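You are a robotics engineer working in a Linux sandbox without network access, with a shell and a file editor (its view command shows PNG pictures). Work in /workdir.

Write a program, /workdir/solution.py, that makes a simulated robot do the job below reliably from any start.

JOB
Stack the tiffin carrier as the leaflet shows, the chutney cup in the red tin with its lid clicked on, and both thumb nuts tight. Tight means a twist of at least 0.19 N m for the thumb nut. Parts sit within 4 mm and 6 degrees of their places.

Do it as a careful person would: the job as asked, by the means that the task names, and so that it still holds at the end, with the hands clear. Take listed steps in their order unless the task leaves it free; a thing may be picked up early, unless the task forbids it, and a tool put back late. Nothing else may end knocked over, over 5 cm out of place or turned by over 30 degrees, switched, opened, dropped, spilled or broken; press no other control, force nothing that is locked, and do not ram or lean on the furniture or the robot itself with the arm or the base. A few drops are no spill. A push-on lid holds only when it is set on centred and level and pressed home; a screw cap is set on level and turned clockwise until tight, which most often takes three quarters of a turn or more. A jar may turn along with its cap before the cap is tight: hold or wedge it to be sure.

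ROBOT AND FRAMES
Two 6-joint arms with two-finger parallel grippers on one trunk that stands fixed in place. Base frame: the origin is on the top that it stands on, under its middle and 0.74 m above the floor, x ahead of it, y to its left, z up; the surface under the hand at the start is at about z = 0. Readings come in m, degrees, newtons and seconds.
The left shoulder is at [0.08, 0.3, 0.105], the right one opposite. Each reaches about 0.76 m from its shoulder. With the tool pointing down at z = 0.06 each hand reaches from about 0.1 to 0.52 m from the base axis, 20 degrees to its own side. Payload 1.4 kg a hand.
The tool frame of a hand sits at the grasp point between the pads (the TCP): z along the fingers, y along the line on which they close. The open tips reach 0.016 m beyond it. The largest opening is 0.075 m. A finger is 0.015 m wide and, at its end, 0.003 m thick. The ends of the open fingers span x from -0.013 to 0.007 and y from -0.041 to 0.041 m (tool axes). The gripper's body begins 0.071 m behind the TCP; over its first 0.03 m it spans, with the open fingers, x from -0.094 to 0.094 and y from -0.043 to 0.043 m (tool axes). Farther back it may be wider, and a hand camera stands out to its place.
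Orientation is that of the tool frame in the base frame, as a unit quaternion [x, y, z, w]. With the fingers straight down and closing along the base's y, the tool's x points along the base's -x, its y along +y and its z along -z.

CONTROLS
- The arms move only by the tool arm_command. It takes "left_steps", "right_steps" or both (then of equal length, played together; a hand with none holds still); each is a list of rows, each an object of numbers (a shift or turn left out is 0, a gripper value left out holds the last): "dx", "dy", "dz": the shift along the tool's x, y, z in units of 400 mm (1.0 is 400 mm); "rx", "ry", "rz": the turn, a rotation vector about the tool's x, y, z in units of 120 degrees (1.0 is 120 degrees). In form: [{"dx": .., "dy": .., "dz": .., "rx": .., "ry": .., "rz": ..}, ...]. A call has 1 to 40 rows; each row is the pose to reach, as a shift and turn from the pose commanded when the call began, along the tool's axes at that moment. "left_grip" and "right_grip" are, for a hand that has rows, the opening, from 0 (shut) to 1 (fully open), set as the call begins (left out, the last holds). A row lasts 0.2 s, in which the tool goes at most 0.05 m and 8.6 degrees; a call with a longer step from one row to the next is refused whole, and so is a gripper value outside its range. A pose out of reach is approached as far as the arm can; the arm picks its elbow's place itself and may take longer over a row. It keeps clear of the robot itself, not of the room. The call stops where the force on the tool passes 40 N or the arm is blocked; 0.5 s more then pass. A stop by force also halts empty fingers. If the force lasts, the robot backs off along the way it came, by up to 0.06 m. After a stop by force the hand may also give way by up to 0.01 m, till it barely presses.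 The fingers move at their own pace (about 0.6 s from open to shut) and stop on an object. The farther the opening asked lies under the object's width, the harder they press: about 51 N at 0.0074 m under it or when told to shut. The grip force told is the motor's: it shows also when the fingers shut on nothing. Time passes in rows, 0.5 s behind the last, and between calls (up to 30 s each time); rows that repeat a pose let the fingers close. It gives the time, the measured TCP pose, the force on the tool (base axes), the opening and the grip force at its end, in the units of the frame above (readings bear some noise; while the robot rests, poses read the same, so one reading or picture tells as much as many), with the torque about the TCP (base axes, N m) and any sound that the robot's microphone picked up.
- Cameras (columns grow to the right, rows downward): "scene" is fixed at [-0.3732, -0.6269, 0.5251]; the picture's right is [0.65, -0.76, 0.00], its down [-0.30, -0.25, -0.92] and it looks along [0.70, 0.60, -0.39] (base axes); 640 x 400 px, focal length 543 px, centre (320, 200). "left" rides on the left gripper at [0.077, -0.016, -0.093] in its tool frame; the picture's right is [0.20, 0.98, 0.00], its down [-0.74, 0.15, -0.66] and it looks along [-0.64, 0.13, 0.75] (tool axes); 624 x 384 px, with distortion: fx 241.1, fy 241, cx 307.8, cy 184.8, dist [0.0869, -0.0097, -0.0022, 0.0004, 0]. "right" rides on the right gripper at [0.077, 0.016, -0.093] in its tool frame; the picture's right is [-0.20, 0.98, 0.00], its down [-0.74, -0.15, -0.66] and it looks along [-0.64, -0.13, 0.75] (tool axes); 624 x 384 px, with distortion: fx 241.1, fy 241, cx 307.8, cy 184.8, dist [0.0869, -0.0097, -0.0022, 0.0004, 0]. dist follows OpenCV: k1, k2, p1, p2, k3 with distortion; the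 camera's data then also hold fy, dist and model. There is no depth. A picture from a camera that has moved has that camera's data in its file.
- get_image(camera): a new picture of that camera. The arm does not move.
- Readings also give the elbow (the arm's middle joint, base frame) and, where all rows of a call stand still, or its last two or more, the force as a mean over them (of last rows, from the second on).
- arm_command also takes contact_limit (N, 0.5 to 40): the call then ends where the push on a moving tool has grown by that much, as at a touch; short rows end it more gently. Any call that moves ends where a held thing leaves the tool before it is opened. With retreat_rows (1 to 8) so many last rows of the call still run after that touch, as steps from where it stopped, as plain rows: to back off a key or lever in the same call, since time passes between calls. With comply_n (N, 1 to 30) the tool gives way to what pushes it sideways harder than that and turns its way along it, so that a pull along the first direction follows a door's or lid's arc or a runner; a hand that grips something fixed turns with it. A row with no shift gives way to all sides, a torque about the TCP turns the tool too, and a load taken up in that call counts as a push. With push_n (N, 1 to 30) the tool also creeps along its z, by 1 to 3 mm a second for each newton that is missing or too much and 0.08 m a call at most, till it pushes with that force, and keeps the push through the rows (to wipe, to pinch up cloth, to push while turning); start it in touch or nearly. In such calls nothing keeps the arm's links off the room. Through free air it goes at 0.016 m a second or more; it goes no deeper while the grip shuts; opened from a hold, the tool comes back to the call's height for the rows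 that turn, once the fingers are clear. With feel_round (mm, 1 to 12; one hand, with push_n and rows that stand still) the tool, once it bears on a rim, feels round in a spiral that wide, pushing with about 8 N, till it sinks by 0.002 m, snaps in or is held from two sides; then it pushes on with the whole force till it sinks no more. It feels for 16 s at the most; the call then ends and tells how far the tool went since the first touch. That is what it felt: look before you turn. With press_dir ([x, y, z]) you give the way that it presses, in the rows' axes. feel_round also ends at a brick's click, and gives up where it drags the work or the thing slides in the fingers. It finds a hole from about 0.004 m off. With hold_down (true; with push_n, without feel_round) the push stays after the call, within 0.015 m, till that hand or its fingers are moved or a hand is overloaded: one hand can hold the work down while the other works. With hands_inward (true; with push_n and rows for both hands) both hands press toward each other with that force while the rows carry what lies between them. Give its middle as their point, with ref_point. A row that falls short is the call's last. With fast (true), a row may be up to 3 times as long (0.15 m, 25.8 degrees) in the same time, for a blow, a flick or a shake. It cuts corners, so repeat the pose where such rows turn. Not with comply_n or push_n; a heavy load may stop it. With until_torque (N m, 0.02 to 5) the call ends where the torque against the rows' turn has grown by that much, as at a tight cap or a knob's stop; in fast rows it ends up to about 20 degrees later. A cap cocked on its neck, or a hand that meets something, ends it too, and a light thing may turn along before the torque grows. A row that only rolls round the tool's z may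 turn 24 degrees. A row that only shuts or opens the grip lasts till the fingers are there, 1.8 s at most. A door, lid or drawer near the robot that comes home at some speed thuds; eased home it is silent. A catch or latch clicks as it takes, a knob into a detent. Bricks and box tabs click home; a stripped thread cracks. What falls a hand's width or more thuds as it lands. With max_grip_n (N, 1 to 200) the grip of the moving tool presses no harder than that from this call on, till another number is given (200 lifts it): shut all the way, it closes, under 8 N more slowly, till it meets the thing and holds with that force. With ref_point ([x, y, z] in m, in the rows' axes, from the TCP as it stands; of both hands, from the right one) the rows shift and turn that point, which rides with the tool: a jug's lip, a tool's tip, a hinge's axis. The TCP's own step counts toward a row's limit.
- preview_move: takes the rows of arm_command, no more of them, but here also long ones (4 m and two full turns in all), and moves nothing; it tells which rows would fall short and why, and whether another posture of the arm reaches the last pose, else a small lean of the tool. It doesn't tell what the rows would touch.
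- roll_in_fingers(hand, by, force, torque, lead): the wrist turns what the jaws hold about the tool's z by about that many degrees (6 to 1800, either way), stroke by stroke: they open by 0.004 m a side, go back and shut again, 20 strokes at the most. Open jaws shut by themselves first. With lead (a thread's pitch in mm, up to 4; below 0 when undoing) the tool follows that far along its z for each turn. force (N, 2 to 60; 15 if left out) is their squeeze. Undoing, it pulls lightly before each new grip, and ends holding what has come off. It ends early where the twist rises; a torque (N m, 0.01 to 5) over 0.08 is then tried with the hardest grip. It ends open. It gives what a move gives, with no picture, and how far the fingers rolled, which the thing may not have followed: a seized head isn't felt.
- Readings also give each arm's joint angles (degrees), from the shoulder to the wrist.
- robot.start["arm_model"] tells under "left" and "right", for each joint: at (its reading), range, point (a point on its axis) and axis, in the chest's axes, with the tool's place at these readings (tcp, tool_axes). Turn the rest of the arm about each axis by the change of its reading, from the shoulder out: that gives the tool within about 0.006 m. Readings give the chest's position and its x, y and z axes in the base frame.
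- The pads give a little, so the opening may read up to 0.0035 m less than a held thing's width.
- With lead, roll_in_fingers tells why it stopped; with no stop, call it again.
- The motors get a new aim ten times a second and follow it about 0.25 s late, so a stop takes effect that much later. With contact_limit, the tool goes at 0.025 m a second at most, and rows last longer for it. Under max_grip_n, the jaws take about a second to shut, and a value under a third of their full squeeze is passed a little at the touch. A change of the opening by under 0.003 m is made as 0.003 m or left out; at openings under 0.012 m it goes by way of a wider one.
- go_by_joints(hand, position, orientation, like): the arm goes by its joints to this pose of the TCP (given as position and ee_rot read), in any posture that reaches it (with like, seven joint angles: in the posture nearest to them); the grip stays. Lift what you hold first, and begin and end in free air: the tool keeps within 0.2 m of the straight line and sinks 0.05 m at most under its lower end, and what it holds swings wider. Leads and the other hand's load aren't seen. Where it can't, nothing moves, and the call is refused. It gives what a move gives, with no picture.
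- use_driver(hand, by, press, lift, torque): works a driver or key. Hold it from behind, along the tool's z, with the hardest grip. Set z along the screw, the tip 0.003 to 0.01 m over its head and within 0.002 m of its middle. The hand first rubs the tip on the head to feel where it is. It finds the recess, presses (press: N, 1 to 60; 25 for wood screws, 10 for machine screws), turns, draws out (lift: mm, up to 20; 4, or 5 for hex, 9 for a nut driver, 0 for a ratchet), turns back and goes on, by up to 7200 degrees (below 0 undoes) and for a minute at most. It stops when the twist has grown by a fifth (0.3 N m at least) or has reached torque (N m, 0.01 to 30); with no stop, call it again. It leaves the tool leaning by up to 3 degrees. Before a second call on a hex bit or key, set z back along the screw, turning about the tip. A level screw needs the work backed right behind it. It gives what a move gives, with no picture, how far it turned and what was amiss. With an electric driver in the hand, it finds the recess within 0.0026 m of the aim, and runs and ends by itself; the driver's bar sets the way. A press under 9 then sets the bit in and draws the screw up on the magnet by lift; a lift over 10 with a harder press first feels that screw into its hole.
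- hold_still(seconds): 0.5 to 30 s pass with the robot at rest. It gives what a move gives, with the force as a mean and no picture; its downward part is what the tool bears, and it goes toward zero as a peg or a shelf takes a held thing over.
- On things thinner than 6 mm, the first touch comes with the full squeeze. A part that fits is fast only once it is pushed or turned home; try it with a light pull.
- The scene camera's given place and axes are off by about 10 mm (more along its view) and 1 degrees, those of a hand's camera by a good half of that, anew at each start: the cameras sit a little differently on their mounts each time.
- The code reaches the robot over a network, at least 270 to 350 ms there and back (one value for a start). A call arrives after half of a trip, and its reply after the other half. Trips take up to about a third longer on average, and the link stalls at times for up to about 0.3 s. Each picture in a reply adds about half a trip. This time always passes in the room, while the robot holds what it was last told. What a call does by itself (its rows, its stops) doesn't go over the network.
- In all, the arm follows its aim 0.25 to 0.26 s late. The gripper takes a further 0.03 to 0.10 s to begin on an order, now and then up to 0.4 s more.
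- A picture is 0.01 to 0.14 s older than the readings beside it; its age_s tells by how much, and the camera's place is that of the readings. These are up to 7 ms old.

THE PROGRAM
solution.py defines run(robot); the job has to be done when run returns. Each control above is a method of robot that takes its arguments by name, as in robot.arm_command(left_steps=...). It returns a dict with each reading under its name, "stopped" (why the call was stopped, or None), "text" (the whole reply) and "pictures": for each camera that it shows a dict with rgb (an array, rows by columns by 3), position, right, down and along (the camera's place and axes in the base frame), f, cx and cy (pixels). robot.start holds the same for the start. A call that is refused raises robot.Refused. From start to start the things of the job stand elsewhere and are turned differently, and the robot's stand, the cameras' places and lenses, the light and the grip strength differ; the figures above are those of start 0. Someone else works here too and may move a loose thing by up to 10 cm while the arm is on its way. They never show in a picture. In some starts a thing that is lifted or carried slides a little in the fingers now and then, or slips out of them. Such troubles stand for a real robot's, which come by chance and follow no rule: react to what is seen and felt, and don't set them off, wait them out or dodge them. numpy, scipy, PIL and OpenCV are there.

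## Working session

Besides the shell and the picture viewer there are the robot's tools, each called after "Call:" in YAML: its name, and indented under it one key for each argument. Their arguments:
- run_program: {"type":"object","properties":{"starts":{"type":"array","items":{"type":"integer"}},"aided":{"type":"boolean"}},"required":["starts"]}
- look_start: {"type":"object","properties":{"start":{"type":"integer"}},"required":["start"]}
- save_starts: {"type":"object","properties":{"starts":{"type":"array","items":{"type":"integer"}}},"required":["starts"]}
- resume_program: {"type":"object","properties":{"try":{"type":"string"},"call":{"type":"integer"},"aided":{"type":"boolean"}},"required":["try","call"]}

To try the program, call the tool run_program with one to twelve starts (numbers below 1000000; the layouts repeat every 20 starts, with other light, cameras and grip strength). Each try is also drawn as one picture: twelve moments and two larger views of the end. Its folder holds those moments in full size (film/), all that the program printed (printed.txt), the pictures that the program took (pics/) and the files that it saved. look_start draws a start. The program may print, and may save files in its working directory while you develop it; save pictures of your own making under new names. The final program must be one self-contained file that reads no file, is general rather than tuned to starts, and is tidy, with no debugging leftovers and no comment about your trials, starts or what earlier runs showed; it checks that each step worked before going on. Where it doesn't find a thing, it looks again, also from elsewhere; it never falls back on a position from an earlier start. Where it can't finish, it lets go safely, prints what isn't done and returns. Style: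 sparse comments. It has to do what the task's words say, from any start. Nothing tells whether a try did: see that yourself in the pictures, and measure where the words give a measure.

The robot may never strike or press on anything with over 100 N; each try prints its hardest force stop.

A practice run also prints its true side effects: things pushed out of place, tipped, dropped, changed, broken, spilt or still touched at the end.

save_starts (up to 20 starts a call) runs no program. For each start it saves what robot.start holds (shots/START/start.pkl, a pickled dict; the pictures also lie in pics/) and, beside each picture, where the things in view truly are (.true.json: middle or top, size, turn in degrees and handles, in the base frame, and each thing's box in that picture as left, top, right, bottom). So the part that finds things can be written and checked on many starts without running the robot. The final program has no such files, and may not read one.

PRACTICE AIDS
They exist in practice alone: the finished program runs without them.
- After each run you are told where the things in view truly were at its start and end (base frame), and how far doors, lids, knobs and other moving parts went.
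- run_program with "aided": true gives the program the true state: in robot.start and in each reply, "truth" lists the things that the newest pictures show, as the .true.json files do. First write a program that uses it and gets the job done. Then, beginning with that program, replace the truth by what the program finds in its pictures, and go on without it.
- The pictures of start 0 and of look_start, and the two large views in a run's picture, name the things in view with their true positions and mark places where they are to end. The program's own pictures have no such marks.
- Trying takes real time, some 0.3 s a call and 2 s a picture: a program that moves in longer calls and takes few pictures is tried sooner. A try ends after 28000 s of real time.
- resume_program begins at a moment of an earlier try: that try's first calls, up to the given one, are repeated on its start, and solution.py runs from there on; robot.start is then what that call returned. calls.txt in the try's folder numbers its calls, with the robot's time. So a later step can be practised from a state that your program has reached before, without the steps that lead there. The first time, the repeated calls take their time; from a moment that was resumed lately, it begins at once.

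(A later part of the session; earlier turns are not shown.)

```bash
cd /workdir && cat src/job.py | sed -n 1,420p
```

```text
# ---------------------------------------------------------------- steps

OVER_RODS = ROD_TOP + 0.012


class Step:
    """A thing to set on a base: at x and the height seat in the base's frame, first able to touch it at the height mouth."""

    def __init__(self, thing, hold, base, seat, mouth, eye=0.0, x=0.0, thread=0.0):
        self.thing, self.hold, self.base, self.seat, self.mouth, self.x, self.thread = thing, hold, base, seat, mouth, x, thread
        self.keys = np.array([(-ROD, 0, eye), (ROD, 0, eye)] if thing.eared else [(0, 0, eye)])
        self.spins = np.arange(0, 360, 180 if thing.eared else 7.5)
        self.spin, self.fumbles, self.tried, self.redo = 0.0, 0, dict.fromkeys(SIDES, 0), False

    def place(self, height, spin=None):
        return self.base.pose() @ shift(self.x, 0, height) @ turn("z", self.spin if spin is None else spin)

    def tool(self, height, spin=None):
        return self.place(height, spin) @ inv(self.thing.local)

    def top(self):
        return OVER_RODS - self.base.pose()[2, 3]

    def strain(self, arm, tools):
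        """The strain of setting the thing in place, by turn along the first axis; a nut needs room to turn on."""
        cost = strain(arm, tools, self.top() - self.seat, self.hold.loose, [self.thing])
        return cost + sum(np.minimum(np.roll(cost, k, 0), 3) / 6 for k in range(1, 9) if self.thread)

    def marks(self):
        """Points of the thing, and of what is under it, that a camera should see."""
        if self.thing.eared:
            eye = self.keys[0, 2]
            return np.array([(s * x, 0, z) for s in (-1, 1) for x, z in ((ROD, eye - 0.02), (ROD + 0.014, eye + 0.003))])
        r = self.thing.radius + 0.002
        return np.array([(r, 0, -0.005), (-r, 0, -0.005), (0, r, self.thing.height), (0, -r, self.thing.height)])

    def offsets(self):
        """How far the thing's key points lie beside their places, and at which heights the thing stands there."""
        x, y, z = apply(inv(self.place(0)) @ self.thing.pose(), self.keys).T
        return np.hypot(np.abs(x) - np.abs(self.keys[:, 0]), y), z - self.keys[:, 2]

    def nearest_seat(self):
        """The pose in the base's frame that the thing has if it is in place."""
        local = inv(self.base.pose()) @ self.thing.pose()
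        height, yaw = np.clip(local[2, 3], self.seat - self.thread, self.seat), yaw_of(local)
        return standing(self.x, 0, height, yaw - wrap(yaw, 180) * self.thing.eared)

    def seated(self):
        (beside, heights), seat = self.offsets(), self.nearest_seat()
        limit = 0.0035 if self.thing.eared or self.thread else 0.0025
        return (beside.max() < limit + 0.0005 and np.abs(heights - seat[2, 3]).max() < limit
                and tilt_of(inv(self.base.pose()) @ self.thing.pose()) < (9 if self.thread else 5))

    def sure(self):
        """Whether the height and the tilt of the thing on its base are known well enough to judge them."""
        G = self.thing.seen_from(self.base)[1]
        return (np.diag(G @ self.thing.tracker.cov @ G.T) < spread_of(2, 1.2, 2.5 if self.thread else 1.6, 360) ** 2).all()


def leaflet(scene):
    frame, red = scene.frame, scene.tins[3]
    steps = [Step(tin, by_wall(), frame, 0.005 + i * TIN_PITCH, ROD_TOP - TIN_EYE, TIN_EYE) for i, tin in enumerate(scene.tins)]
    steps += [Step(scene.cup, by_sides(CUP_RADIUS, 0.011, 0.012, 0.008, 15), red, 0.0088, 0.0146),
              Step(scene.cap, by_sides(CAP_RADIUS, 0.0015, 0.005, 0.008, 20), scene.cup, 0.018, CUP_HEIGHT),
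              Step(scene.lid, by_sides(0.0105, 0.0105, 0.018, 0.009, 200), frame, 0.173, ROD_TOP - 0.006, 0.006),
              Step(scene.handle, by_bar(), frame, 0.198, ROD_TOP)]
    return steps + [Step(nut, by_sides(NUT_RADIUS, 0.002, 0.009, 0.008, 30), frame, NUT_START, ROD_TOP, 0, x, NUT_START - NUT_SEAT)
                    for nut, x in zip(scene.nuts, (-ROD, ROD))]


# ---------------------------------------------------------------- turning the nuts

NUT_OPEN, NUT_PINCH = 0.038, 0.024
SNUG, TIGHT = 0.12, 0.25


class Winder:
    """A hand that turns a nut clockwise about its rod, from the heading first to the heading last."""

    def __init__(self, arm, step, style, first, last):
        self.arm, self.step, self.style, self.first, self.last = arm, step, style, first, last

    def heading(self):
        return self.first + wrap(yaw_of(self.arm.pose() @ inv(self.style)) - self.first)

    def height(self):
        return self.step.offsets()[1][0]

    def poses(self, headings):
        return shift(*self.step.place(max(self.height(), NUT_SEAT))[:3, 3]) @ turn("z", headings) @ self.style

    def backed(self, by):
        return self.poses((self.first + self.last) / 2) @ shift(0, 0, -by)

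    def turned(self, angle):
        nut = self.step.thing
        nut.local = raised(nut.local, -angle / 360 * THREAD_PITCH)
        nut.loosen(spread_of(0, 0.12, 0, 0))


def stroke(ends, opening, rate, pull=(0, 0, 0), **options):
    """Set the fingers to the opening, then turn each winder to its end, by about rate degrees a row."""
    rows = int(max(abs(end - winder.heading()) for winder, end in ends.items()) / rate)
    shares = np.cumsum(np.r_[0, 0, 0.5, np.ones(rows), 0.5, 0]) / (rows + 1)
    pulls, aims = shift(*np.outer(pull, np.minimum(3 * shares, 1))), {}
    for winder, end in ends.items():
        poses = pulls @ winder.poses(end + (winder.heading() - end) * (1 - shares))
        aims[winder.arm] = winder.arm.aims(winder.arm.joints_for(poses))
    send(aims, opening, **options)


def plunge(winders, start, end):
    """Move the hands along their fingers, from one distance off their nuts to another."""
    distances = np.r_[np.linspace(start, end, 6)[1:], end, end]
    send({w.arm: w.arm.aims(w.arm.joints_for(np.array([w.backed(d) for d in distances]))) for w in winders}, NUT_OPEN)


def widest_sweeps(arms, steps):
    """A winder for each nut, with the widest sweeps in which the two hands stay clear of each other."""
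    leans, headings, options = np.flatnonzero(LEANS >= 10), -np.arange(0, 360, 5.0), []
    styles = raised(steps[0].hold.poses[0, leans], 0.0015)
    for pair in (steps, steps[::-1]):
        able, balls = [], []
        for arm, step in zip(arms, pair):
            poses = shift(*step.place(NUT_SEAT)[:3, 3]) @ turn("z", headings[:, None]) @ styles
            able.append(strain(arm, poses, step.thread, NUT_OPEN, [step.thing]) < 3)
            balls.append(arm.balls(arm.hand.joints_for(poses[able[-1]]), NUT_OPEN))
        free = np.zeros(able[0].shape + able[1].shape, bool)
        for (i, a), first in zip(np.argwhere(able[0]), balls[0]):
            free[i, a][able[1]] = apart(balls[1], first).min(1) > BERTH + 0.005
        for sweep in range(5, 115, 5):
            free = free & np.roll(free, -1, 0)
            free = free & np.roll(free, -1, 2)
            if free.any():
                i, a, j, b = min(np.argwhere(free), key=lambda k: k[1] ** 2 + k[3] ** 2)
                options.append((sweep - a - b, [Winder(arm, step, styles[style], headings[k], headings[k] - sweep)
                                                for arm, step, style, k in zip(arms, pair, (a, b), (i, j))]))
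    if not options:
        raise Setback("the hands can't get at both nuts")
    return max(options, key=lambda option: option[0])[1]


# ---------------------------------------------------------------- the job

# joint readings of the left arm that overlook its side of the table
OVERVIEWS = np.array([(0, -15, 85, 82, 0, 0), (-25, -15, 85, 82, 0, 0), (30, -20, 87, 82, 30, -100),
                      (0, -15, 85, 82, 35, -100), (-15, -10, 85, 82, -35, 100), (-42, -5, 85, 80, -35, 100)], float)
SPOTS = np.array([(x, y, 0) for x in (0.19, 0.34, 0.49) for y in np.linspace(-0.54, 0.54, 7)])
CROSS = np.array([(1, 0, 0), (0, 1, 0), (-1, 0, 0), (0, -1, 0)])


class Unfinished(Exception):
    """The job can't go on."""


class Job:
    def __init__(self, robot):
        self.robot, self.scene = robot, Scene(robot.start)
        self.arms = left, right = [Arm(robot, self.scene, side) for side in SIDES]
        left.other, right.other = right, left
        self.steps = leaflet(self.scene)

    # ---- looking

    def look(self, arm, things=None):
        """Take a picture and return the things that it shows; loose ones that have left their places are sought in it."""
        scene, things = self.scene, things or self.scene.near()
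        seen = arm.look(things)
        for thing in scene.loose():
            loaded = any(other.parent is thing for other in scene.things)
            if thing in things and thing.misses and not loaded and scene.find(thing, scene.album[-1:], 0.7):
                debug("refound", thing.name, est(thing), tru(thing))
                if scene.track(scene.album[-1], thing):
                    seen.append(thing)
                if scene.homes:
                    scene.fence()
        return seen

    def survey(self):
        scene = self.scene
        for arm in self.arms:
            arm.play(line(arm.q, np.array([0, -5, 95, 82, 0, 0]), 0.025))
        for i, view in enumerate(OVERVIEWS):
            for arm in self.arms:
                with suppress(Setback):
                    arm.travel(view * MIRROR[arm.side], 0.0 if i == 1 else WIDEST)
                    self.look(arm, scene.things)
                    for thing in scene.tins + [scene.lid, scene.frame]:
                        if not thing.known and scene.find(thing, scene.album[-1:], 0.7):
                            scene.track(scene.album[-1], thing)
            if i == 4:
                self.arms[1].travel(self.arms[1].rest)
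        for thing in scene.things:
            if not thing.known:
                scene.find(thing, scene.album)
        scene.review(scene.things, scene.album)
        scene.fence()

    def post(self, arm, targets, known, blinds=(), **options):
        """Post a hand where it adds most to what is known of the targets; returns what is known then."""
        blinds = list(blinds) + [(thing.shape, thing.pose()) for thing in self.scene.stack()[3:4]]
        with suppress(Blocked):
            arm.travel(vantage(arm, targets, blinds, known, **options))
        return 0.7 * known + sight(targets, *in_view(arm, arm.pose()[None], targets, blinds))

    def search(self, thing, guesses=()):
        """Look over the table from above, first where the thing was last, and check a find from a second side."""
        scene, last = self.scene, thing.pose()[:3, 3] * (1, 1, 0)
        spots = sorted(SPOTS, key=lambda spot: norm(spot - last))
        if last.any():
            spots = [guess[:3, 3] for guess in guesses[:1]] + [last] + spots
        for second_choice in (0, -1):
            for spot in spots:
                arm = sorted((arm for arm in self.arms if not arm.held()), key=lambda arm: norm(spot - arm_root(arm.side)))[second_choice]
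                if norm(spot[:2] - arm.other.pose()[:2, 3]) < 0.25 and not arm.other.held():
                    arm.other.travel(arm.other.rest)
                self.post(arm, spot + 0.1 * CROSS, 0.0, steep=0.9)
                self.look(arm, scene.things)
                if scene.find(thing, scene.album[-1:], 0.2, guesses):
                    targets = thing.pose()[:3, 3] + (thing.radius + 0.01) * CROSS + 0.01 * UP
                    self.post(arm, targets, 3 * sight(targets, *in_view(arm, arm.pose()[None], targets, [])), steep=0.6)
                    thing.known = False
                    self.look(arm, scene.things)
                    if scene.find(thing, scene.album[-2:], 1.0, guesses):
                        scene.review([thing], scene.album[-2:])
                        debug("refound", thing.name, est(thing), tru(thing))
                        return scene.fence()
        raise Unfinished("the %s can't be found" % thing.name)

    def watch(self, arm):
        """Look how the thing lies in the hand."""
        thing = arm.held()
        thing.loosen(spread_of(0.2, 0.2, 0.2, 0.2 * thing.eared))
        seen = self.look(arm)
        if thing not in seen:
            thing.loosen(spread_of(5, 5, 7, 7 * thing.eared))
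            self.scene.track(self.scene.album[-1], thing)
            debug("unseen", thing.name, thing.misses)
        return seen

    def inspect(self, arm, step):
        """Look with both hands; returns whether they see the carrier."""
        seen = self.watch(arm) + self.look(arm.other)
        debug("inspect", arm, step)
        return any(thing is not step.thing for thing in seen)

    def assist(self, arm, step, known):
        """Post the other hand to watch a thing go in."""
        poised, tool = step.place(step.mouth + 0.005), step.tool(step.mouth + 0.005)
        marks, blinds = apply(poised, step.marks()), [(step.thing.shape, poised)]
        if known is None:
            stacked = [(thing.shape, thing.pose()) for thing in self.scene.stack()[3:4]]
            known = 0.5 * sight(marks, *in_view(arm, tool[None], marks, blinds + stacked))
        blinds.append((hand_shape(arm.side, arm.hand.opening), tool))
        return self.post(arm.other, marks, known, blinds, avoid=self.shaft(arm, step))

    def confirm(self, step):
        """Make sure that the thing sits in its place, looking from other sides while in doubt."""
        thing, known, sightings = step.thing, 0.0, 0
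        for k in range(5):
            arm = sorted(self.arms, key=lambda arm: gap(arm.pose(), thing.pose())[0])[::-1][k > 2]
            if k:
                known = self.post(arm, apply(step.place(step.seat), step.marks()), known, [(thing.shape, thing.pose())])
                thing.loosen(spread_of(1, 2, 2, 1) * (not step.seated()))
            sightings += thing in self.look(arm)
            debug("inspect", arm, step)
            if sightings and step.seated() and (step.sure() or sightings > 2):
                thing.attach(step.base)
                thing.tumbled = False
                spread = spread_of(0.3, 5, 1, 90) if step.thread else spread_of(1, 0.7, 0.7, 1 if thing.eared else 90)
                return self.scene.tracker.assume(thing, step.base, step.nearest_seat(), spread)
        thing.lose()
        thing.known = sightings > 1
        raise Setback("the %s isn't in its place" % thing.name)

    # ---- taking

    def lift(self, thing):
        """How far a thing has to rise from where it lies before it can travel."""
        on_frame = norm((thing.pose() - self.scene.frame.pose())[:2, 3]) < 0.08
        return max(OVER_RODS - thing.pose()[2, 3], 0.035) if on_frame else HOVER - thing.height

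    def taking(self, arm, step):
        """The cost of each of the ways to take the thing where it lies."""
        thing, hold = step.thing, step.hold
        cost = strain(arm, thing.pose() @ hold.poses, self.lift(thing), hold.gape, [thing]) + (hold.awkward / 50) ** 2
        cost += ((-SIGN[arm.side] * thing.pose()[1, 3] - 0.03).clip(0) / 0.1) ** 2
        if thing.eared:
            seen = in_view(arm, hold.poses.reshape(-1, 4, 4), step.marks(), [(thing.shape, np.eye(4))])[1]
            cost += 1 - seen.mean(1).reshape(cost.shape)
        return cost

    def choose(self, step):
        """The cost, arm and hold that suit best both where the thing lies and where it goes; failed ones count less."""
        options = []
        for arm in self.arms:
            give = step.strain(arm, step.place(step.seat, 0) @ step.hold.poses)
            cost = self.taking(arm, step) + np.min([np.roll(give, -round(spin * len(give) / 360), 0) for spin in step.spins], 0)
            again = max(step.tried[arm.side] - 1, 0)
            best = (cost + RANDOM.uniform(0, again, cost.shape)).argmin()
            options.append((cost.flat[best] + again, cost.flat[best], arm, step.hold.poses.reshape(-1, 4, 4)[best]))
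        debug("choose", step.thing.name, [round(o[0], 2) for o in options])
        return min(options, key=lambda option: option[0])[1:]

    def berths(self, thing):
        """Poses in which a thing can be set down where things have lain, and how ill each suits for taking it again."""
        others = [other for other in self.scene.loose() if other is not thing]
        spots = [spot for spot, radius in self.scene.homes.items() if radius >= thing.radius
                 and all(norm(other.pose()[:2, 3] - spot) > other.radius + thing.radius + 0.01 for other in others)]
        spots = sorted(spots, key=lambda spot: norm(np.subtract(spot, (0.33, 0))))[:4]
        poses = np.reshape([standing(*spot, TRAY, yaw) @ rest for spot in spots for yaw in range(0, 360, 30) for rest in thing.rests], (-1, 4, 4))
        tight = self.scene.room(placed(thing.balls, raised(poses, 0.012)), [thing]).min(1) < 0.004
        return poses, 3 * (1 - poses[:, :3, 2] @ (-0.3, 0, 1)) + ((poses[:, :2, 3] - (0.33, 0)) ** 2).sum(1) / 0.25 ** 2 + 10 * tight

    def relay(self, step):
        """The cost, arm and hold to move a thing that lies badly to a better berth."""
        (berths, unfit), options = self.berths(step.thing), []
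        for arm in self.arms:
            take = self.taking(arm, step).ravel()
            some = np.argsort(take + RANDOM.uniform(0, 3, take.shape))[:100]
            grasps = step.hold.poses.reshape(-1, 4, 4)[some]
            cost = take[some] + (unfit[:, None] + strain(arm, berths[:, None] @ grasps, 0.06, step.hold.loose, [step.thing])).min(0, initial=np.inf)
            options.append((cost.min(), arm, grasps[cost.argmin()]))
        debug("relay", step.thing.name, [round(o[0], 2) for o in options])
        return min(options, key=lambda option: option[0])

    def column(self, arm, low, height, opening):
        return arm.balls(arm.joints_for(raised(low, np.linspace(0, height, 5))), opening).reshape(-1, 4)

    def shaft(self, arm, step):
        return self.column(arm, step.tool(step.seat), step.top() - step.seat, step.hold.loose)

    def make_way(self, arm, top, column, opening=None):
        """Travel to the top of a column, after the other arm has left it and the way there."""
        other = arm.other
        if apart(other.balls(other.q), column).min() > MARGIN + BERTH:
            with suppress(Blocked):
                return arm.travel(arm.joints_for(top), opening)
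        other.travel(other.rest)
        arm.travel(arm.joints_for(top), opening)

    def pick(self, arm, step, grasp):
        thing, hold, lift = step.thing, step.hold, self.lift(step.thing)
        low, step.tried[arm.side] = thing.pose() @ grasp, step.tried[arm.side] + 1
        self.make_way(arm, raised(drawn_off(low, 0.03), lift - 0.03), self.column(arm, low, lift, hold.gape), hold.gape)
        thing.loosen(spread_of(1.5, 0, 0, 1.5 * thing.eared))
        if thing not in self.look(arm, self.scene.things):
            thing.known = False
            raise Setback("the %s isn't where it was" % thing.name)
        for _ in range(3):
            if gap(low, thing.pose() @ grasp)[0] > 0.012:
                raise Setback("the %s has been moved" % thing.name)
            arm.settle(drawn_off(thing.pose() @ grasp, 0.03))
            self.look(arm, self.scene.things)
            if gap(arm.pose(), drawn_off(thing.pose() @ grasp, 0.03))[0] < 0.002:
                break
        arm.slide(thing.pose() @ grasp, 0.03)
        arm.nudge(thing.pose() @ grasp, 0.0018)
        debug("grasp", arm, thing, grasp)
        local = inv(arm.pose()) @ thing.pose()
        if not max(hold.width - 0.0035, EMPTY) < arm.grip(0, hold.force) < hold.width + 0.003:
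            arm.grip(hold.gape)
            thing.loosen(spread_of(4, 2, 0, 4 * thing.eared))
            raise Setback("the fingers didn't get the %s" % thing.name)
        thing.reset(arm.hand.tool, shift(0, (inv(grasp) - local)[1, 3], 0) @ local, spread_of(2, 2, 3, 3 if thing.eared else 0.3))
        arm.rise()
        self.watch(arm)
        debug("lifted", arm, thing, grasp)

    def fetch(self, step):
        """Take the thing in a hold that can set it in place, by way of a better berth if it lies badly."""
        for bearable in (4, 7, 12, np.inf):
            cost, arm, grasp = self.choose(step)
            if cost < bearable:
                self.pick(arm, step, grasp)
                return arm
            cost, arm, grasp = self.relay(step)
            if cost < bearable + 8:
                self.pick(arm, step, grasp)
                self.set_aside(arm, step)
        step.thing.known = False
        raise Setback("no hand can take the %s to its place" % step.thing.name)

    # ---- placing

    def set_aside(self, arm, step):
        thing = step.thing
        berths, unfit = self.berths(thing)
        cost = unfit + strain(arm, berths @ inv(thing.local), 0.06, step.hold.loose, [thing])
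        if not np.isfinite(cost).any():
            raise Setback("there is no room to set the %s down" % thing.name)
        berth = berths[cost.argmin()]
        low = berth @ inv(thing.local)
        self.make_way(arm, raised(low, 0.06), self.column(arm, low, 0.06, step.hold.loose))
        self.watch(arm)
        arm.slide(raised(berth @ inv(thing.local), -0.002), 0.03)
        arm.grip(step.hold.loose)
        thing.reset(None, berth, spread_of(3, 2, 3, 3 * thing.eared))
        thing.tumbled = True
        arm.rise()
        if thing not in self.look(arm):
            thing.known = False
            raise Setback("the %s has rolled away" % thing.name)

    def bring(self, arm, step):
        cost = step.strain(arm, step.tool(step.seat, step.spins))
        if np.isinf(cost.min()):
            raise Setback("the %s can't be set in place as it is held" % step.thing.name)
        step.spin = step.spins[cost.argmin()]
        self.make_way(arm, step.tool(step.top()), self.shaft(arm, step))

    def align(self, arm, step, height, tolerance, tries):
        for i in range(tries):
            arm.settle(step.tool(height))
            self.inspect(arm, step)
            beside, heights = step.offsets()
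            if beside.max() < tolerance * (1 + 0.25 * i) and np.abs(heights - height).max() < 0.003:
                return
```

```bash
cd /workdir && cat src/job.py | sed -n 420,700p; cat src/dev.py
```

```text
                return

    def jostled(self, arm, step):
        """Look again after the thing may have touched its base."""
        step.thing.loosen(spread_of(1, 1.5, 2, 1))
        self.scene.frame.loosen(spread_of(1, 0, 0, 0.8))
        self.inspect(arm, step)

    def insert(self, arm, step):
        poised, frame = step.mouth + 0.005, self.scene.frame
        known = self.assist(arm, step, None)
        if not self.inspect(arm, step):
            frame.loosen(spread_of(15, 0, 0, 8))
            known = self.assist(arm, step, known)
            if not self.inspect(arm, step):
                frame.known = bool(self.scene.stack())
                raise Setback("the %s isn't where it was" % step.base.name)
        if step.offsets()[0].max() > 0.025:
            raise Setback("the %s has been moved" % step.base.name)
        if step.offsets()[0].max() > 0.004:
            self.align(arm, step, step.top(), 0.003, 4)
        arm.slide(step.tool(poised + 0.007), 0.04, 0)
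        self.align(arm, step, poised, 0.0015, 2)
        for _ in range(3):
            known = self.assist(arm, step, known)
            self.inspect(arm, step)
            if step.offsets()[0].max() > 0.0006:
                self.align(arm, step, poised, 0.0006, 5)
            for depth in (0.012, 0.022):
                arm.slide(raised(arm.pose(), max(step.mouth - depth, step.seat - depth / 4) - step.offsets()[1].mean()), 0.008)
                self.jostled(arm, step)
                beside, heights = step.offsets()
                if heights.max() < max(step.mouth - 0.006, step.seat + 0.002) and beside.max() < 0.005:
                    return
                if heights.max() > step.mouth - 0.001 or beside.max() > 0.005:
                    break
            arm.slide(raised(arm.pose(), poised + 0.002 - step.offsets()[1].min()), 0.02, 0)
            step.thing.loosen(spread_of(1, 1.5, 2, 1))
            frame.loosen(spread_of(1, 0, 0, 0.8))
            self.align(arm, step, poised, 0.0015, 2)
        raise Setback("the %s doesn't go in" % step.thing.name)

    def lower(self, arm, step):
        if step.offsets()[1].mean() > step.seat + 0.016:
            arm.slide(step.tool(step.seat + 0.012), 0.04, 0)
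        arm.slide(step.tool(step.seat - 0.003), 0.012)
        self.scene.frame.loosen(spread_of(2, 0, 0, 1.5))
        self.jostled(arm, step)

    def start_thread(self, arm, step):
        """Give the nut that is still in the hand a first turn, so that it takes the thread."""
        first = yaw_of(step.thing.pose())
        winder, headings = Winder(arm, step, inv(step.thing.local), first, first), first - np.arange(0, 95, 5.0)
        able = strain(arm, winder.poses(headings[1:]), step.top() - step.seat, NUT_OPEN, [step.thing]) < 6
        headings = headings[:np.cumprod(able).sum() + 1]
        swept = arm.balls(arm.joints_for(winder.poses(headings)), NUT_OPEN).reshape(-1, 4)
        if apart(arm.other.balls(arm.other.q), swept).min() < BERTH + 0.005:
            arm.other.travel(arm.other.rest)
        debug("note first stroke", headings[0] - headings[-1])
        stroke({winder: headings[-1]}, None, 5, (0, 0, -0.002))
        self.scene.frame.loosen(spread_of(1.5, 0, 0, 1.5))

    def release(self, arm, step):
        thing = step.thing
        arm.grip(NUT_OPEN if step.thread else step.hold.loose)
        thing.reset(step.base, step.nearest_seat(), spread_of(2, 3, 4, 1.5 * thing.eared))
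        self.scene.frame.loosen(spread_of(1, 0, 0, 1))
        arm.slide(drawn_off(arm.pose(), min(0.028, step.top() - step.seat)), 0.05)
        self.look(arm)
        arm.rise()

    def press_cap(self, step):
        """Press on the middle of the cup's lid with shut fingers, harder each time, until it snaps."""
        cap, options = step.thing, []

        def touching(style):
            return shift(*apply(cap.pose(), (0, 0, CAP_HEIGHT))) @ style

        for arm in self.arms:
            heading = deg(np.arctan2(*(cap.pose()[:3, 3] - arm_root(arm.side))[1::-1]))
            styles = turn("z", heading) @ leaning(np.arange(10, 46, 5.0)) @ shift(*-FINGERTIP)
            cost = strain(arm, touching(styles), 0.06, 0.0, [cap]) + np.arange(len(styles)) * 0.2
            options.append((cost.min() + 3 * gap(arm.pose(), cap.pose())[0], arm, styles[cost.argmin()]))
        _, arm, style = min(options, key=lambda option: option[0])
        self.make_way(arm, raised(touching(style), 0.06), self.column(arm, touching(style), 0.06, 0.0), 0.0)
        for force in (30, 42, 58):
            for _ in range(2):
                arm.settle(raised(touching(style), 0.008))
                self.look(arm)
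            arm.slide(raised(touching(style), -0.001), 0.01)
            arm.press(force)
            debug("pressed", force, arm.heard)
            cap.loosen(spread_of(1, 2, 2, 0))
            self.scene.frame.loosen(spread_of(1.5, 0, 0, 1))
            arm.slide(raised(arm.pose(), 0.012), 0.03)
            self.look(arm)
            if self.snapped():
                break
        arm.rise()

    def snapped(self):
        return any("snap" in arm.heard for arm in self.arms)

    def put(self, step):
        thing, scene = step.thing, self.scene
        scene.focus = [thing, step.base]
        if not scene.frame.known:
            self.search(scene.frame)
        if not thing.known:
            over_base = norm((thing.pose() - step.base.pose())[:2, 3]) < 0.1
            self.search(thing, [step.base.pose() @ step.nearest_seat(), thing.pose()] if over_base else [])
        if thing.held() or step.redo or not step.seated():
            arm = self.holder() or self.fetch(step)
            self.bring(arm, step)
            step.redo, arm.heard, arm.other.heard = False, "", ""
            self.insert(arm, step)
            if step.thread:
                self.start_thread(arm, step)
            else:
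                self.lower(arm, step)
            self.release(arm, step)
        self.confirm(step)
        if thing is scene.cap and not self.snapped():
            self.press_cap(step)
            self.confirm(step)
            if not self.snapped():
                step.redo = True
                raise Setback("the cup's lid doesn't click")

    # ---- fastening

    def follow(self, arm):
        """Keep track of the carrier, which the hands may have shifted."""
        scene = self.scene
        for spread in (1, 6):
            scene.frame.loosen(spread_of(spread, 0, 0, spread))
            if len(self.look(arm, scene.stack()[-3:] + scene.nuts)) > 1:
                return
        raise Setback("the carrier is out of sight")

    def run_down(self, winders):
        """Spin both nuts down at once with a light pinch, steering the carrier back to where it stood."""
        frame = self.scene.frame
        home = frame.pose()[:3, 3]
        for i in range(int(1.6 * 360 * winders[0].step.thread / THREAD_PITCH / (winders[0].first - winders[0].last))):
            high = [winder for winder in winders if winder.height() > NUT_SEAT + 0.0006]
            if not high:
                return
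            stroke({winder: winder.first for winder in high}, NUT_OPEN, 7)
            self.follow(high[i % len(high)].arm)
            pull = np.clip(0.2 * (home - frame.pose()[:3, 3]), -0.0015, 0.0015) * (1, 1, 0) - 0.0015 * UP * (i < 2)
            stroke({winder: winder.last for winder in high}, NUT_PINCH, 5, pull)
            for winder in high:
                winder.turned(0.93 * (winder.first - winder.last))
            debug("wound", winders)
        for winder in high:
            winder.step.thing.lose()
        raise Setback("a nut doesn't go down")

    def twist(self, winder, torque, rate):
        """Turn one nut with a firm grip until its twist has grown by the torque; returns how far it went."""
        total, half = 0, min(winder.first - winder.last, 32 * rate) / 2
        middle = (winder.first + winder.last) / 2
        while total < 720:
            winder.arm.grip(NUT_OPEN)
            stroke({winder: middle + half}, None, 7)
            self.follow(winder.arm)
            winder.arm.nudge(winder.poses(middle + half), 0.001)
            if abs(winder.arm.grip(0, 30) - 2 * NUT_RADIUS) > 0.003:
                winder.step.thing.lose()
                raise Setback("the fingers didn't get the %s" % winder.step.thing.name)
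            start, stopped = winder.heading(), ""
            try:
                stroke({winder: middle - half}, None, rate, until_torque=torque)
            except Stopped as stop:
                stopped = str(stop)
            total += max(start - winder.heading(), half * (not stopped))
            winder.turned(start - winder.heading())
            debug("twisted", winder, torque, total, stopped)
            if "torque" in stopped:
                return total
            if stopped:
                break
        raise Setback("the %s doesn't get tight" % winder.step.thing.name)

    def tighten(self, winders):
        """Snug both nuts, then tighten them in turn until neither gives; the idle hand steadies the carrier."""
        for winder in winders:
            self.twist(winder, SNUG, 3)
        for _ in range(5):
            if max([self.twist(winder, TIGHT, 1.2) for winder in winders]) < 15:
                return
        raise Setback("the nuts keep giving")

    def fasten(self, steps):
        for step in steps:
            self.put(step)
        self.scene.focus = []
        first, second = winders = widest_sweeps(self.arms, steps)
        debug("note sweeps", [(w.step.x, w.first, w.last, round(180 - tilt_of(w.style))) for w in winders])
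        self.make_way(first.arm, first.backed(0.035), self.column(first.arm, first.backed(0.035), 0, NUT_OPEN), NUT_OPEN)
        second.arm.travel(second.arm.joints_for(second.backed(0.035)), NUT_OPEN)
        for start, end in ((0.035, 0.018), (0.018, 0)):
            for arm in self.arms:
                self.follow(arm)
            plunge(winders, start, end)
        self.run_down(winders)
        self.tighten(winders)
        debug("probe", winders)
        for arm in self.arms:
            arm.grip(NUT_OPEN)
        stroke({winder: (winder.first + winder.last) / 2 for winder in winders}, None, 5)
        plunge(winders, 0, 0.035)
        for arm in self.arms:
            self.follow(arm)
        debug("wound", winders)
        if not all(step.seated() for step in self.steps[-4:]) or max(winder.height() for winder in winders) > NUT_SEAT + 0.0025:
            raise Setback("the nuts aren't down on the handle")

    # ---- seeing it through

    def recover(self, patience=1):
        """Get the hands clear; a thing that has been fumbled too often is set down to be taken afresh."""
        for arm in self.arms:
            if not arm.held() and arm.hand.opening > EMPTY and arm.reading[arm.side + "_grip_force"] > 2:
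                arm.grip(arm.hand.opening + 0.012)
            with suppress(Setback):
                arm.rise()
        for step in self.steps:
            if step.thing.held():
                step.fumbles += 1
                if step.fumbles > patience:
                    self.set_aside(self.holder(), step)
                    step.fumbles = 0

    def holder(self):
        return next((arm for arm in self.arms if arm.held()), None)

    def persist(self, action, *arguments):
        """Repeat an action, from wherever the last attempt left things, until it has worked."""
        for attempt in range(7):
            try:
                if attempt:
                    self.recover()
                return action(*arguments)
            except (Setback, self.robot.Refused) as setback:
                debug("setback", setback)
                reason = str(setback)
        raise Unfinished(reason)

    def withdraw(self):
        self.recover(patience=0)
        for arm in sorted(self.arms, key=lambda arm: -arm.pose()[2, 3]):
            arm.travel(arm.rest)

    def run(self):
        tasks = [("setting the %s in place" % step.thing.name, self.put, step) for step in self.steps]
        tasks.append(("tightening the nuts", self.fasten, self.steps[-2:]))
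        try:
            self.persist(self.survey)
            for thing in self.scene.things:
                if not thing.known:
                    with suppress(Unfinished):
                        self.persist(self.search, thing)
            while tasks:
                debug("step", tasks[0][0])
                self.persist(*tasks[0][1:])
                del tasks[0]
            print("The carrier is stacked and both nuts are tight.")
        except Unfinished as reason:
            print("Stopped, since %s. Not done: %s." % (reason, ", ".join(task[0] for task in tasks)))
        try:
            self.persist(self.withdraw)
        except Unfinished as reason:
            print("The hands aren't back at rest, since %s." % reason)

import pickle, traceback, sys, time
np.set_printoptions(precision=1,suppress=True,linewidth=220)
class Logger:
    def __init__(s,robot):
        s._r=robot;s.start=robot.start;s.Refused=robot.Refused;s.log=[('start',{},robot.start,None)];s.note=None;s.truth=[];s.time=0
    def __getattr__(s,n):
        f=getattr(s._r,n)
        def call(**k):
            r=f(**k)
            r2=dict(r);s.time=r.get('time_s',s.time)
            if r.get('truth'):s.truth=r['truth']
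            for l in r['text'].split('\n'):
                if 'sound' in l or 'heard' in l or 'click' in l or 'thud' in l: say('TEXT',l)
            if r.get('pictures'):
                r2['pictures']={c:dict(p,rgb=cv2.imencode('.png',p['rgb'])[1]) for c,p in r['pictures'].items()}
            s.log.append((n,k,r2,s.note));s.note=None
            return r
        return call
    def save(s):
        pickle.dump(s.log,open('log.pkl','wb'));pickle.dump(DOTS,open('dots.pkl','wb'));pickle.dump(FITS,open('fits.pkl','wb'));open('trace.txt','w').write('\n'.join(TRACE))
TN={'tiffin frame':'frame','tiffin handle':'handle','chutney cup lid':'cup lid'}
TRACE=[];DOTS={};FITS=[]
def say(*a):
    TRACE.append(f'{len(LG.log)-1:4d} {LG.time:6.1f} '+' '.join(map(str,a)))
def tru(thing):
    c=[t for t in LG.truth if TN.get(t['name'],t['name'].replace('tiffin tin','tin'))==thing.name or(t['name']=='thumb nut' and 'nut' in thing.name)]
    if not c:return None
    t=min(c,key=lambda t:norm(thing.pose()[:3,3]-t['centre']))
    return [round(1000*x) for x in (*t['centre'][:2],*t['foot_top_z'])]+[round(t['yaw']),t['tilt']]
def six(T):return untwist(T)*np.r_[[1000]*3,[57.3]*3]
def est(t):T=t.pose();return np.r_[T[:3,3]*1000,yaw_of(T),tilt_of(T)]
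def debug(kind,*a):
    if kind in('track','fingers'):
        p,t,m=a[:3]
        if m.amount>8:
            DOTS.setdefault(len(LG.log)-1,[]).append((t.name if t else 'fingers',p.project(apply(m.pose(),m.points)).astype(np.float16),m.quality,m.amount,m.surprise))
            FITS.append(dict(call=len(LG.log)-1,side=p.side,name=t.name if t else 'fingers',start=m.start,cov=inv(m.prior),C=m.pose(),q=m.quality,n=m.amount,colour=m.colour,camera=getattr(p,'camera',None),openings={k:h.opening for k,h in JOB.scene.hands.items()},others=[(next((x.name for x in JOB.scene.things if x.shape is sh),None) or next(k for k in SIDES if p.shapes[k] is sh),D) for sh,D in m.others]))
            if m.quality<.45 or m.surprise>30:say('  miss',p.side,t.name if t else 'fingers',f'n={m.amount:.0f} q={m.quality:.2f} s={m.surprise:.0f}')
    elif kind=='find':
        if a[1].tumbled:m=a[2];say('  cand',a[0].side,np.round(a[3][:3,3]*1000),f'tilt {tilt_of(a[3]):.0f} n {m.amount:.0f} q {m.quality:.2f} con {m.contrast:.2f} col {m.colour:.2f} s {m.surprise:.1f} ev {a[4]:.2f}')
    elif kind=='step':snapshot(a[0].replace('setting the ','').replace(' in place',''))
    elif kind=='play':
        arm,q,slack=a;e=arm.q-q;say('  play',arm.side[0],np.round(q),'err',np.array2string(e,precision=2),'s',slack.astype(int),'mm',(forward(arm.side,arm.q)-forward(arm.side,q))[:3,3]*1000,'bias',np.array2string(arm.bias,precision=2))
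    elif kind=='vantage':say('vantage',a[0].side,f'doubt {a[2]:.2f}',a[3].astype(int),a[4]*1000)
    elif kind in('grasp','gripped','lifted'):
        arm,t,g=a;say(kind,arm.side,t.name,'off',six(inv(g)@inv(t.pose())@arm.pose()),f'lean {180-tilt_of(g):.0f} open {arm.hand.opening*1000:.1f}',est(t),tru(t))
    elif kind=='inspect':
        arm,s=a;C,G=s.thing.seen_from(s.base);sd=np.sqrt(np.diag(G@s.thing.tracker.cov@G.T))*np.r_[[1000]*3,[57.3]*3]
        say('inspect',s.thing.name,'rel',six(inv(s.place(0))@s.thing.pose()),'sd',sd,'keys',np.ravel(s.offsets())*1000,'| est',est(s.thing),tru(s.thing),'| base',est(s.base),tru(s.base))
    elif kind=='wound':
        sc=JOB.scene;say('wound',*[f"{w.arm.side[0]} h {w.height()*1000:.1f} {tru(w.step.thing)} {wrench(w.arm)}" for w in a[0]],'| frame',est(sc.frame),tru(sc.frame))
    elif kind=='twisted':
        w=a[0];say('note twisted',w.arm.side[0],a[1],f'{a[2]:.1f}',a[3][:40],f'h {w.height()*1000:.1f}',tru(w.step.thing),wrench(w.arm),'frame',tru(JOB.scene.frame))
    elif kind=='probe':PROBE and probe(a[0])
    else:say(kind,*a)
def wrench(arm):
    r=[x[2] for x in LG.log[-6:] if arm.side+'_torque' in x[2]];r=next((x for x in r[-2:] if x.get('stopped')),r[-1])
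    return f"F{np.array(r[arm.side+'_contact_force'])} Tz {r[arm.side+'_torque'][2]:.2f} o {r[arm.side+'_opening']*1000:.1f} g {r[arm.side+'_grip_force']:.0f}"
PROBE=0.9
def probe(winders):
    for w in winders:
        arm=w.arm;mid=(w.first+w.last)/2+12;arm.grip(NUT_OPEN);stroke({w:mid},None,7);JOB.follow(arm);arm.nudge(w.poses(mid),.001);arm.grip(0);h0=w.heading()
        say('note probe start',arm.side[0],wrench(arm),tru(w.step.thing),tru(JOB.scene.frame))
        for k in range(1,11):
            arm.play(arm.joints_for(w.poses(h0-2.*k+np.array([1,0,0,0.]))));s=wrench(arm);LG.get_image(camera=arm.side)
            say('note probe',-2*k,f'{w.heading()-h0:.1f}',s,tru(w.step.thing),tru(JOB.scene.frame))
            if abs(arm.reading[arm.side+'_torque'][2])>PROBE:break
        arm.grip(NUT_OPEN);arm.grip(NUT_PINCH)
def run(robot):
    global LG
    LG=Logger(robot)
    try: main(LG)
    except Exception: traceback.print_exc(file=sys.stdout,limit=-4);say(traceback.format_exc())
    finally: LG.save()
def snapshot(tag):
    sc=JOB.scene;N=sc.tracker.nodes
    d=dict(cov=sc.tracker.cov,limits=sc.limits,homes=sc.homes,nodes=[{k:(('node',N.index(v)) if isinstance(v,Node) else v) for k,v in vars(n).items() if k in('parent','local','q','first','errors','known','tumbled','misses','votes')} for n in N],
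        hands={s:dict(mount=h.mount,opening=h.opening,finger_fits=h.finger_fits) for s,h in sc.hands.items()},arms=[dict(aim=a.aim,bias=a.bias,perch=a.perch) for a in JOB.arms],lens={s:vars(h.lens) for s,h in sc.hands.items()})
    pickle.dump(d,open(f'snap_{len(LG.log)-1+OFFSET}.pkl','wb'));say('SNAP',tag,len(LG.log)-1+OFFSET)
OFFSET=0
def resume(robot,folder,call):
    global JOB,OFFSET
    OFFSET=call;d=pickle.load(open(f'/workdir/runs/{folder}/snap_{call}.pkl','rb'))
    first=folder
    st=pickle.load(open('/workdir/shots/%d/start.pkl'%(int(folder.split('start')[1])%20),'rb'));robot.start=st
    JOB=Job(robot);sc=JOB.scene;N=sc.tracker.nodes;sc.tracker.cov=d['cov'];sc.limits=d['limits'];sc.homes=d.get('homes',{})
    for n,v in zip(N,d['nodes']):
        for k,x in v.items():setattr(n,{'found':'known'}.get(k,k),N[x[1]] if isinstance(x,tuple) and x and x[0]=='node' else x)
        if isinstance(n,Linkage):n.correct(0)
    for s,h in sc.hands.items():vars(h).update(d['hands'][s]);vars(h.lens).update(d['lens'][s])
    for a,v in zip(JOB.arms,d['arms']):vars(a).update(v)
    return JOB
def main(robot):
    global JOB
    JOB=Job(robot);JOB.run()
```

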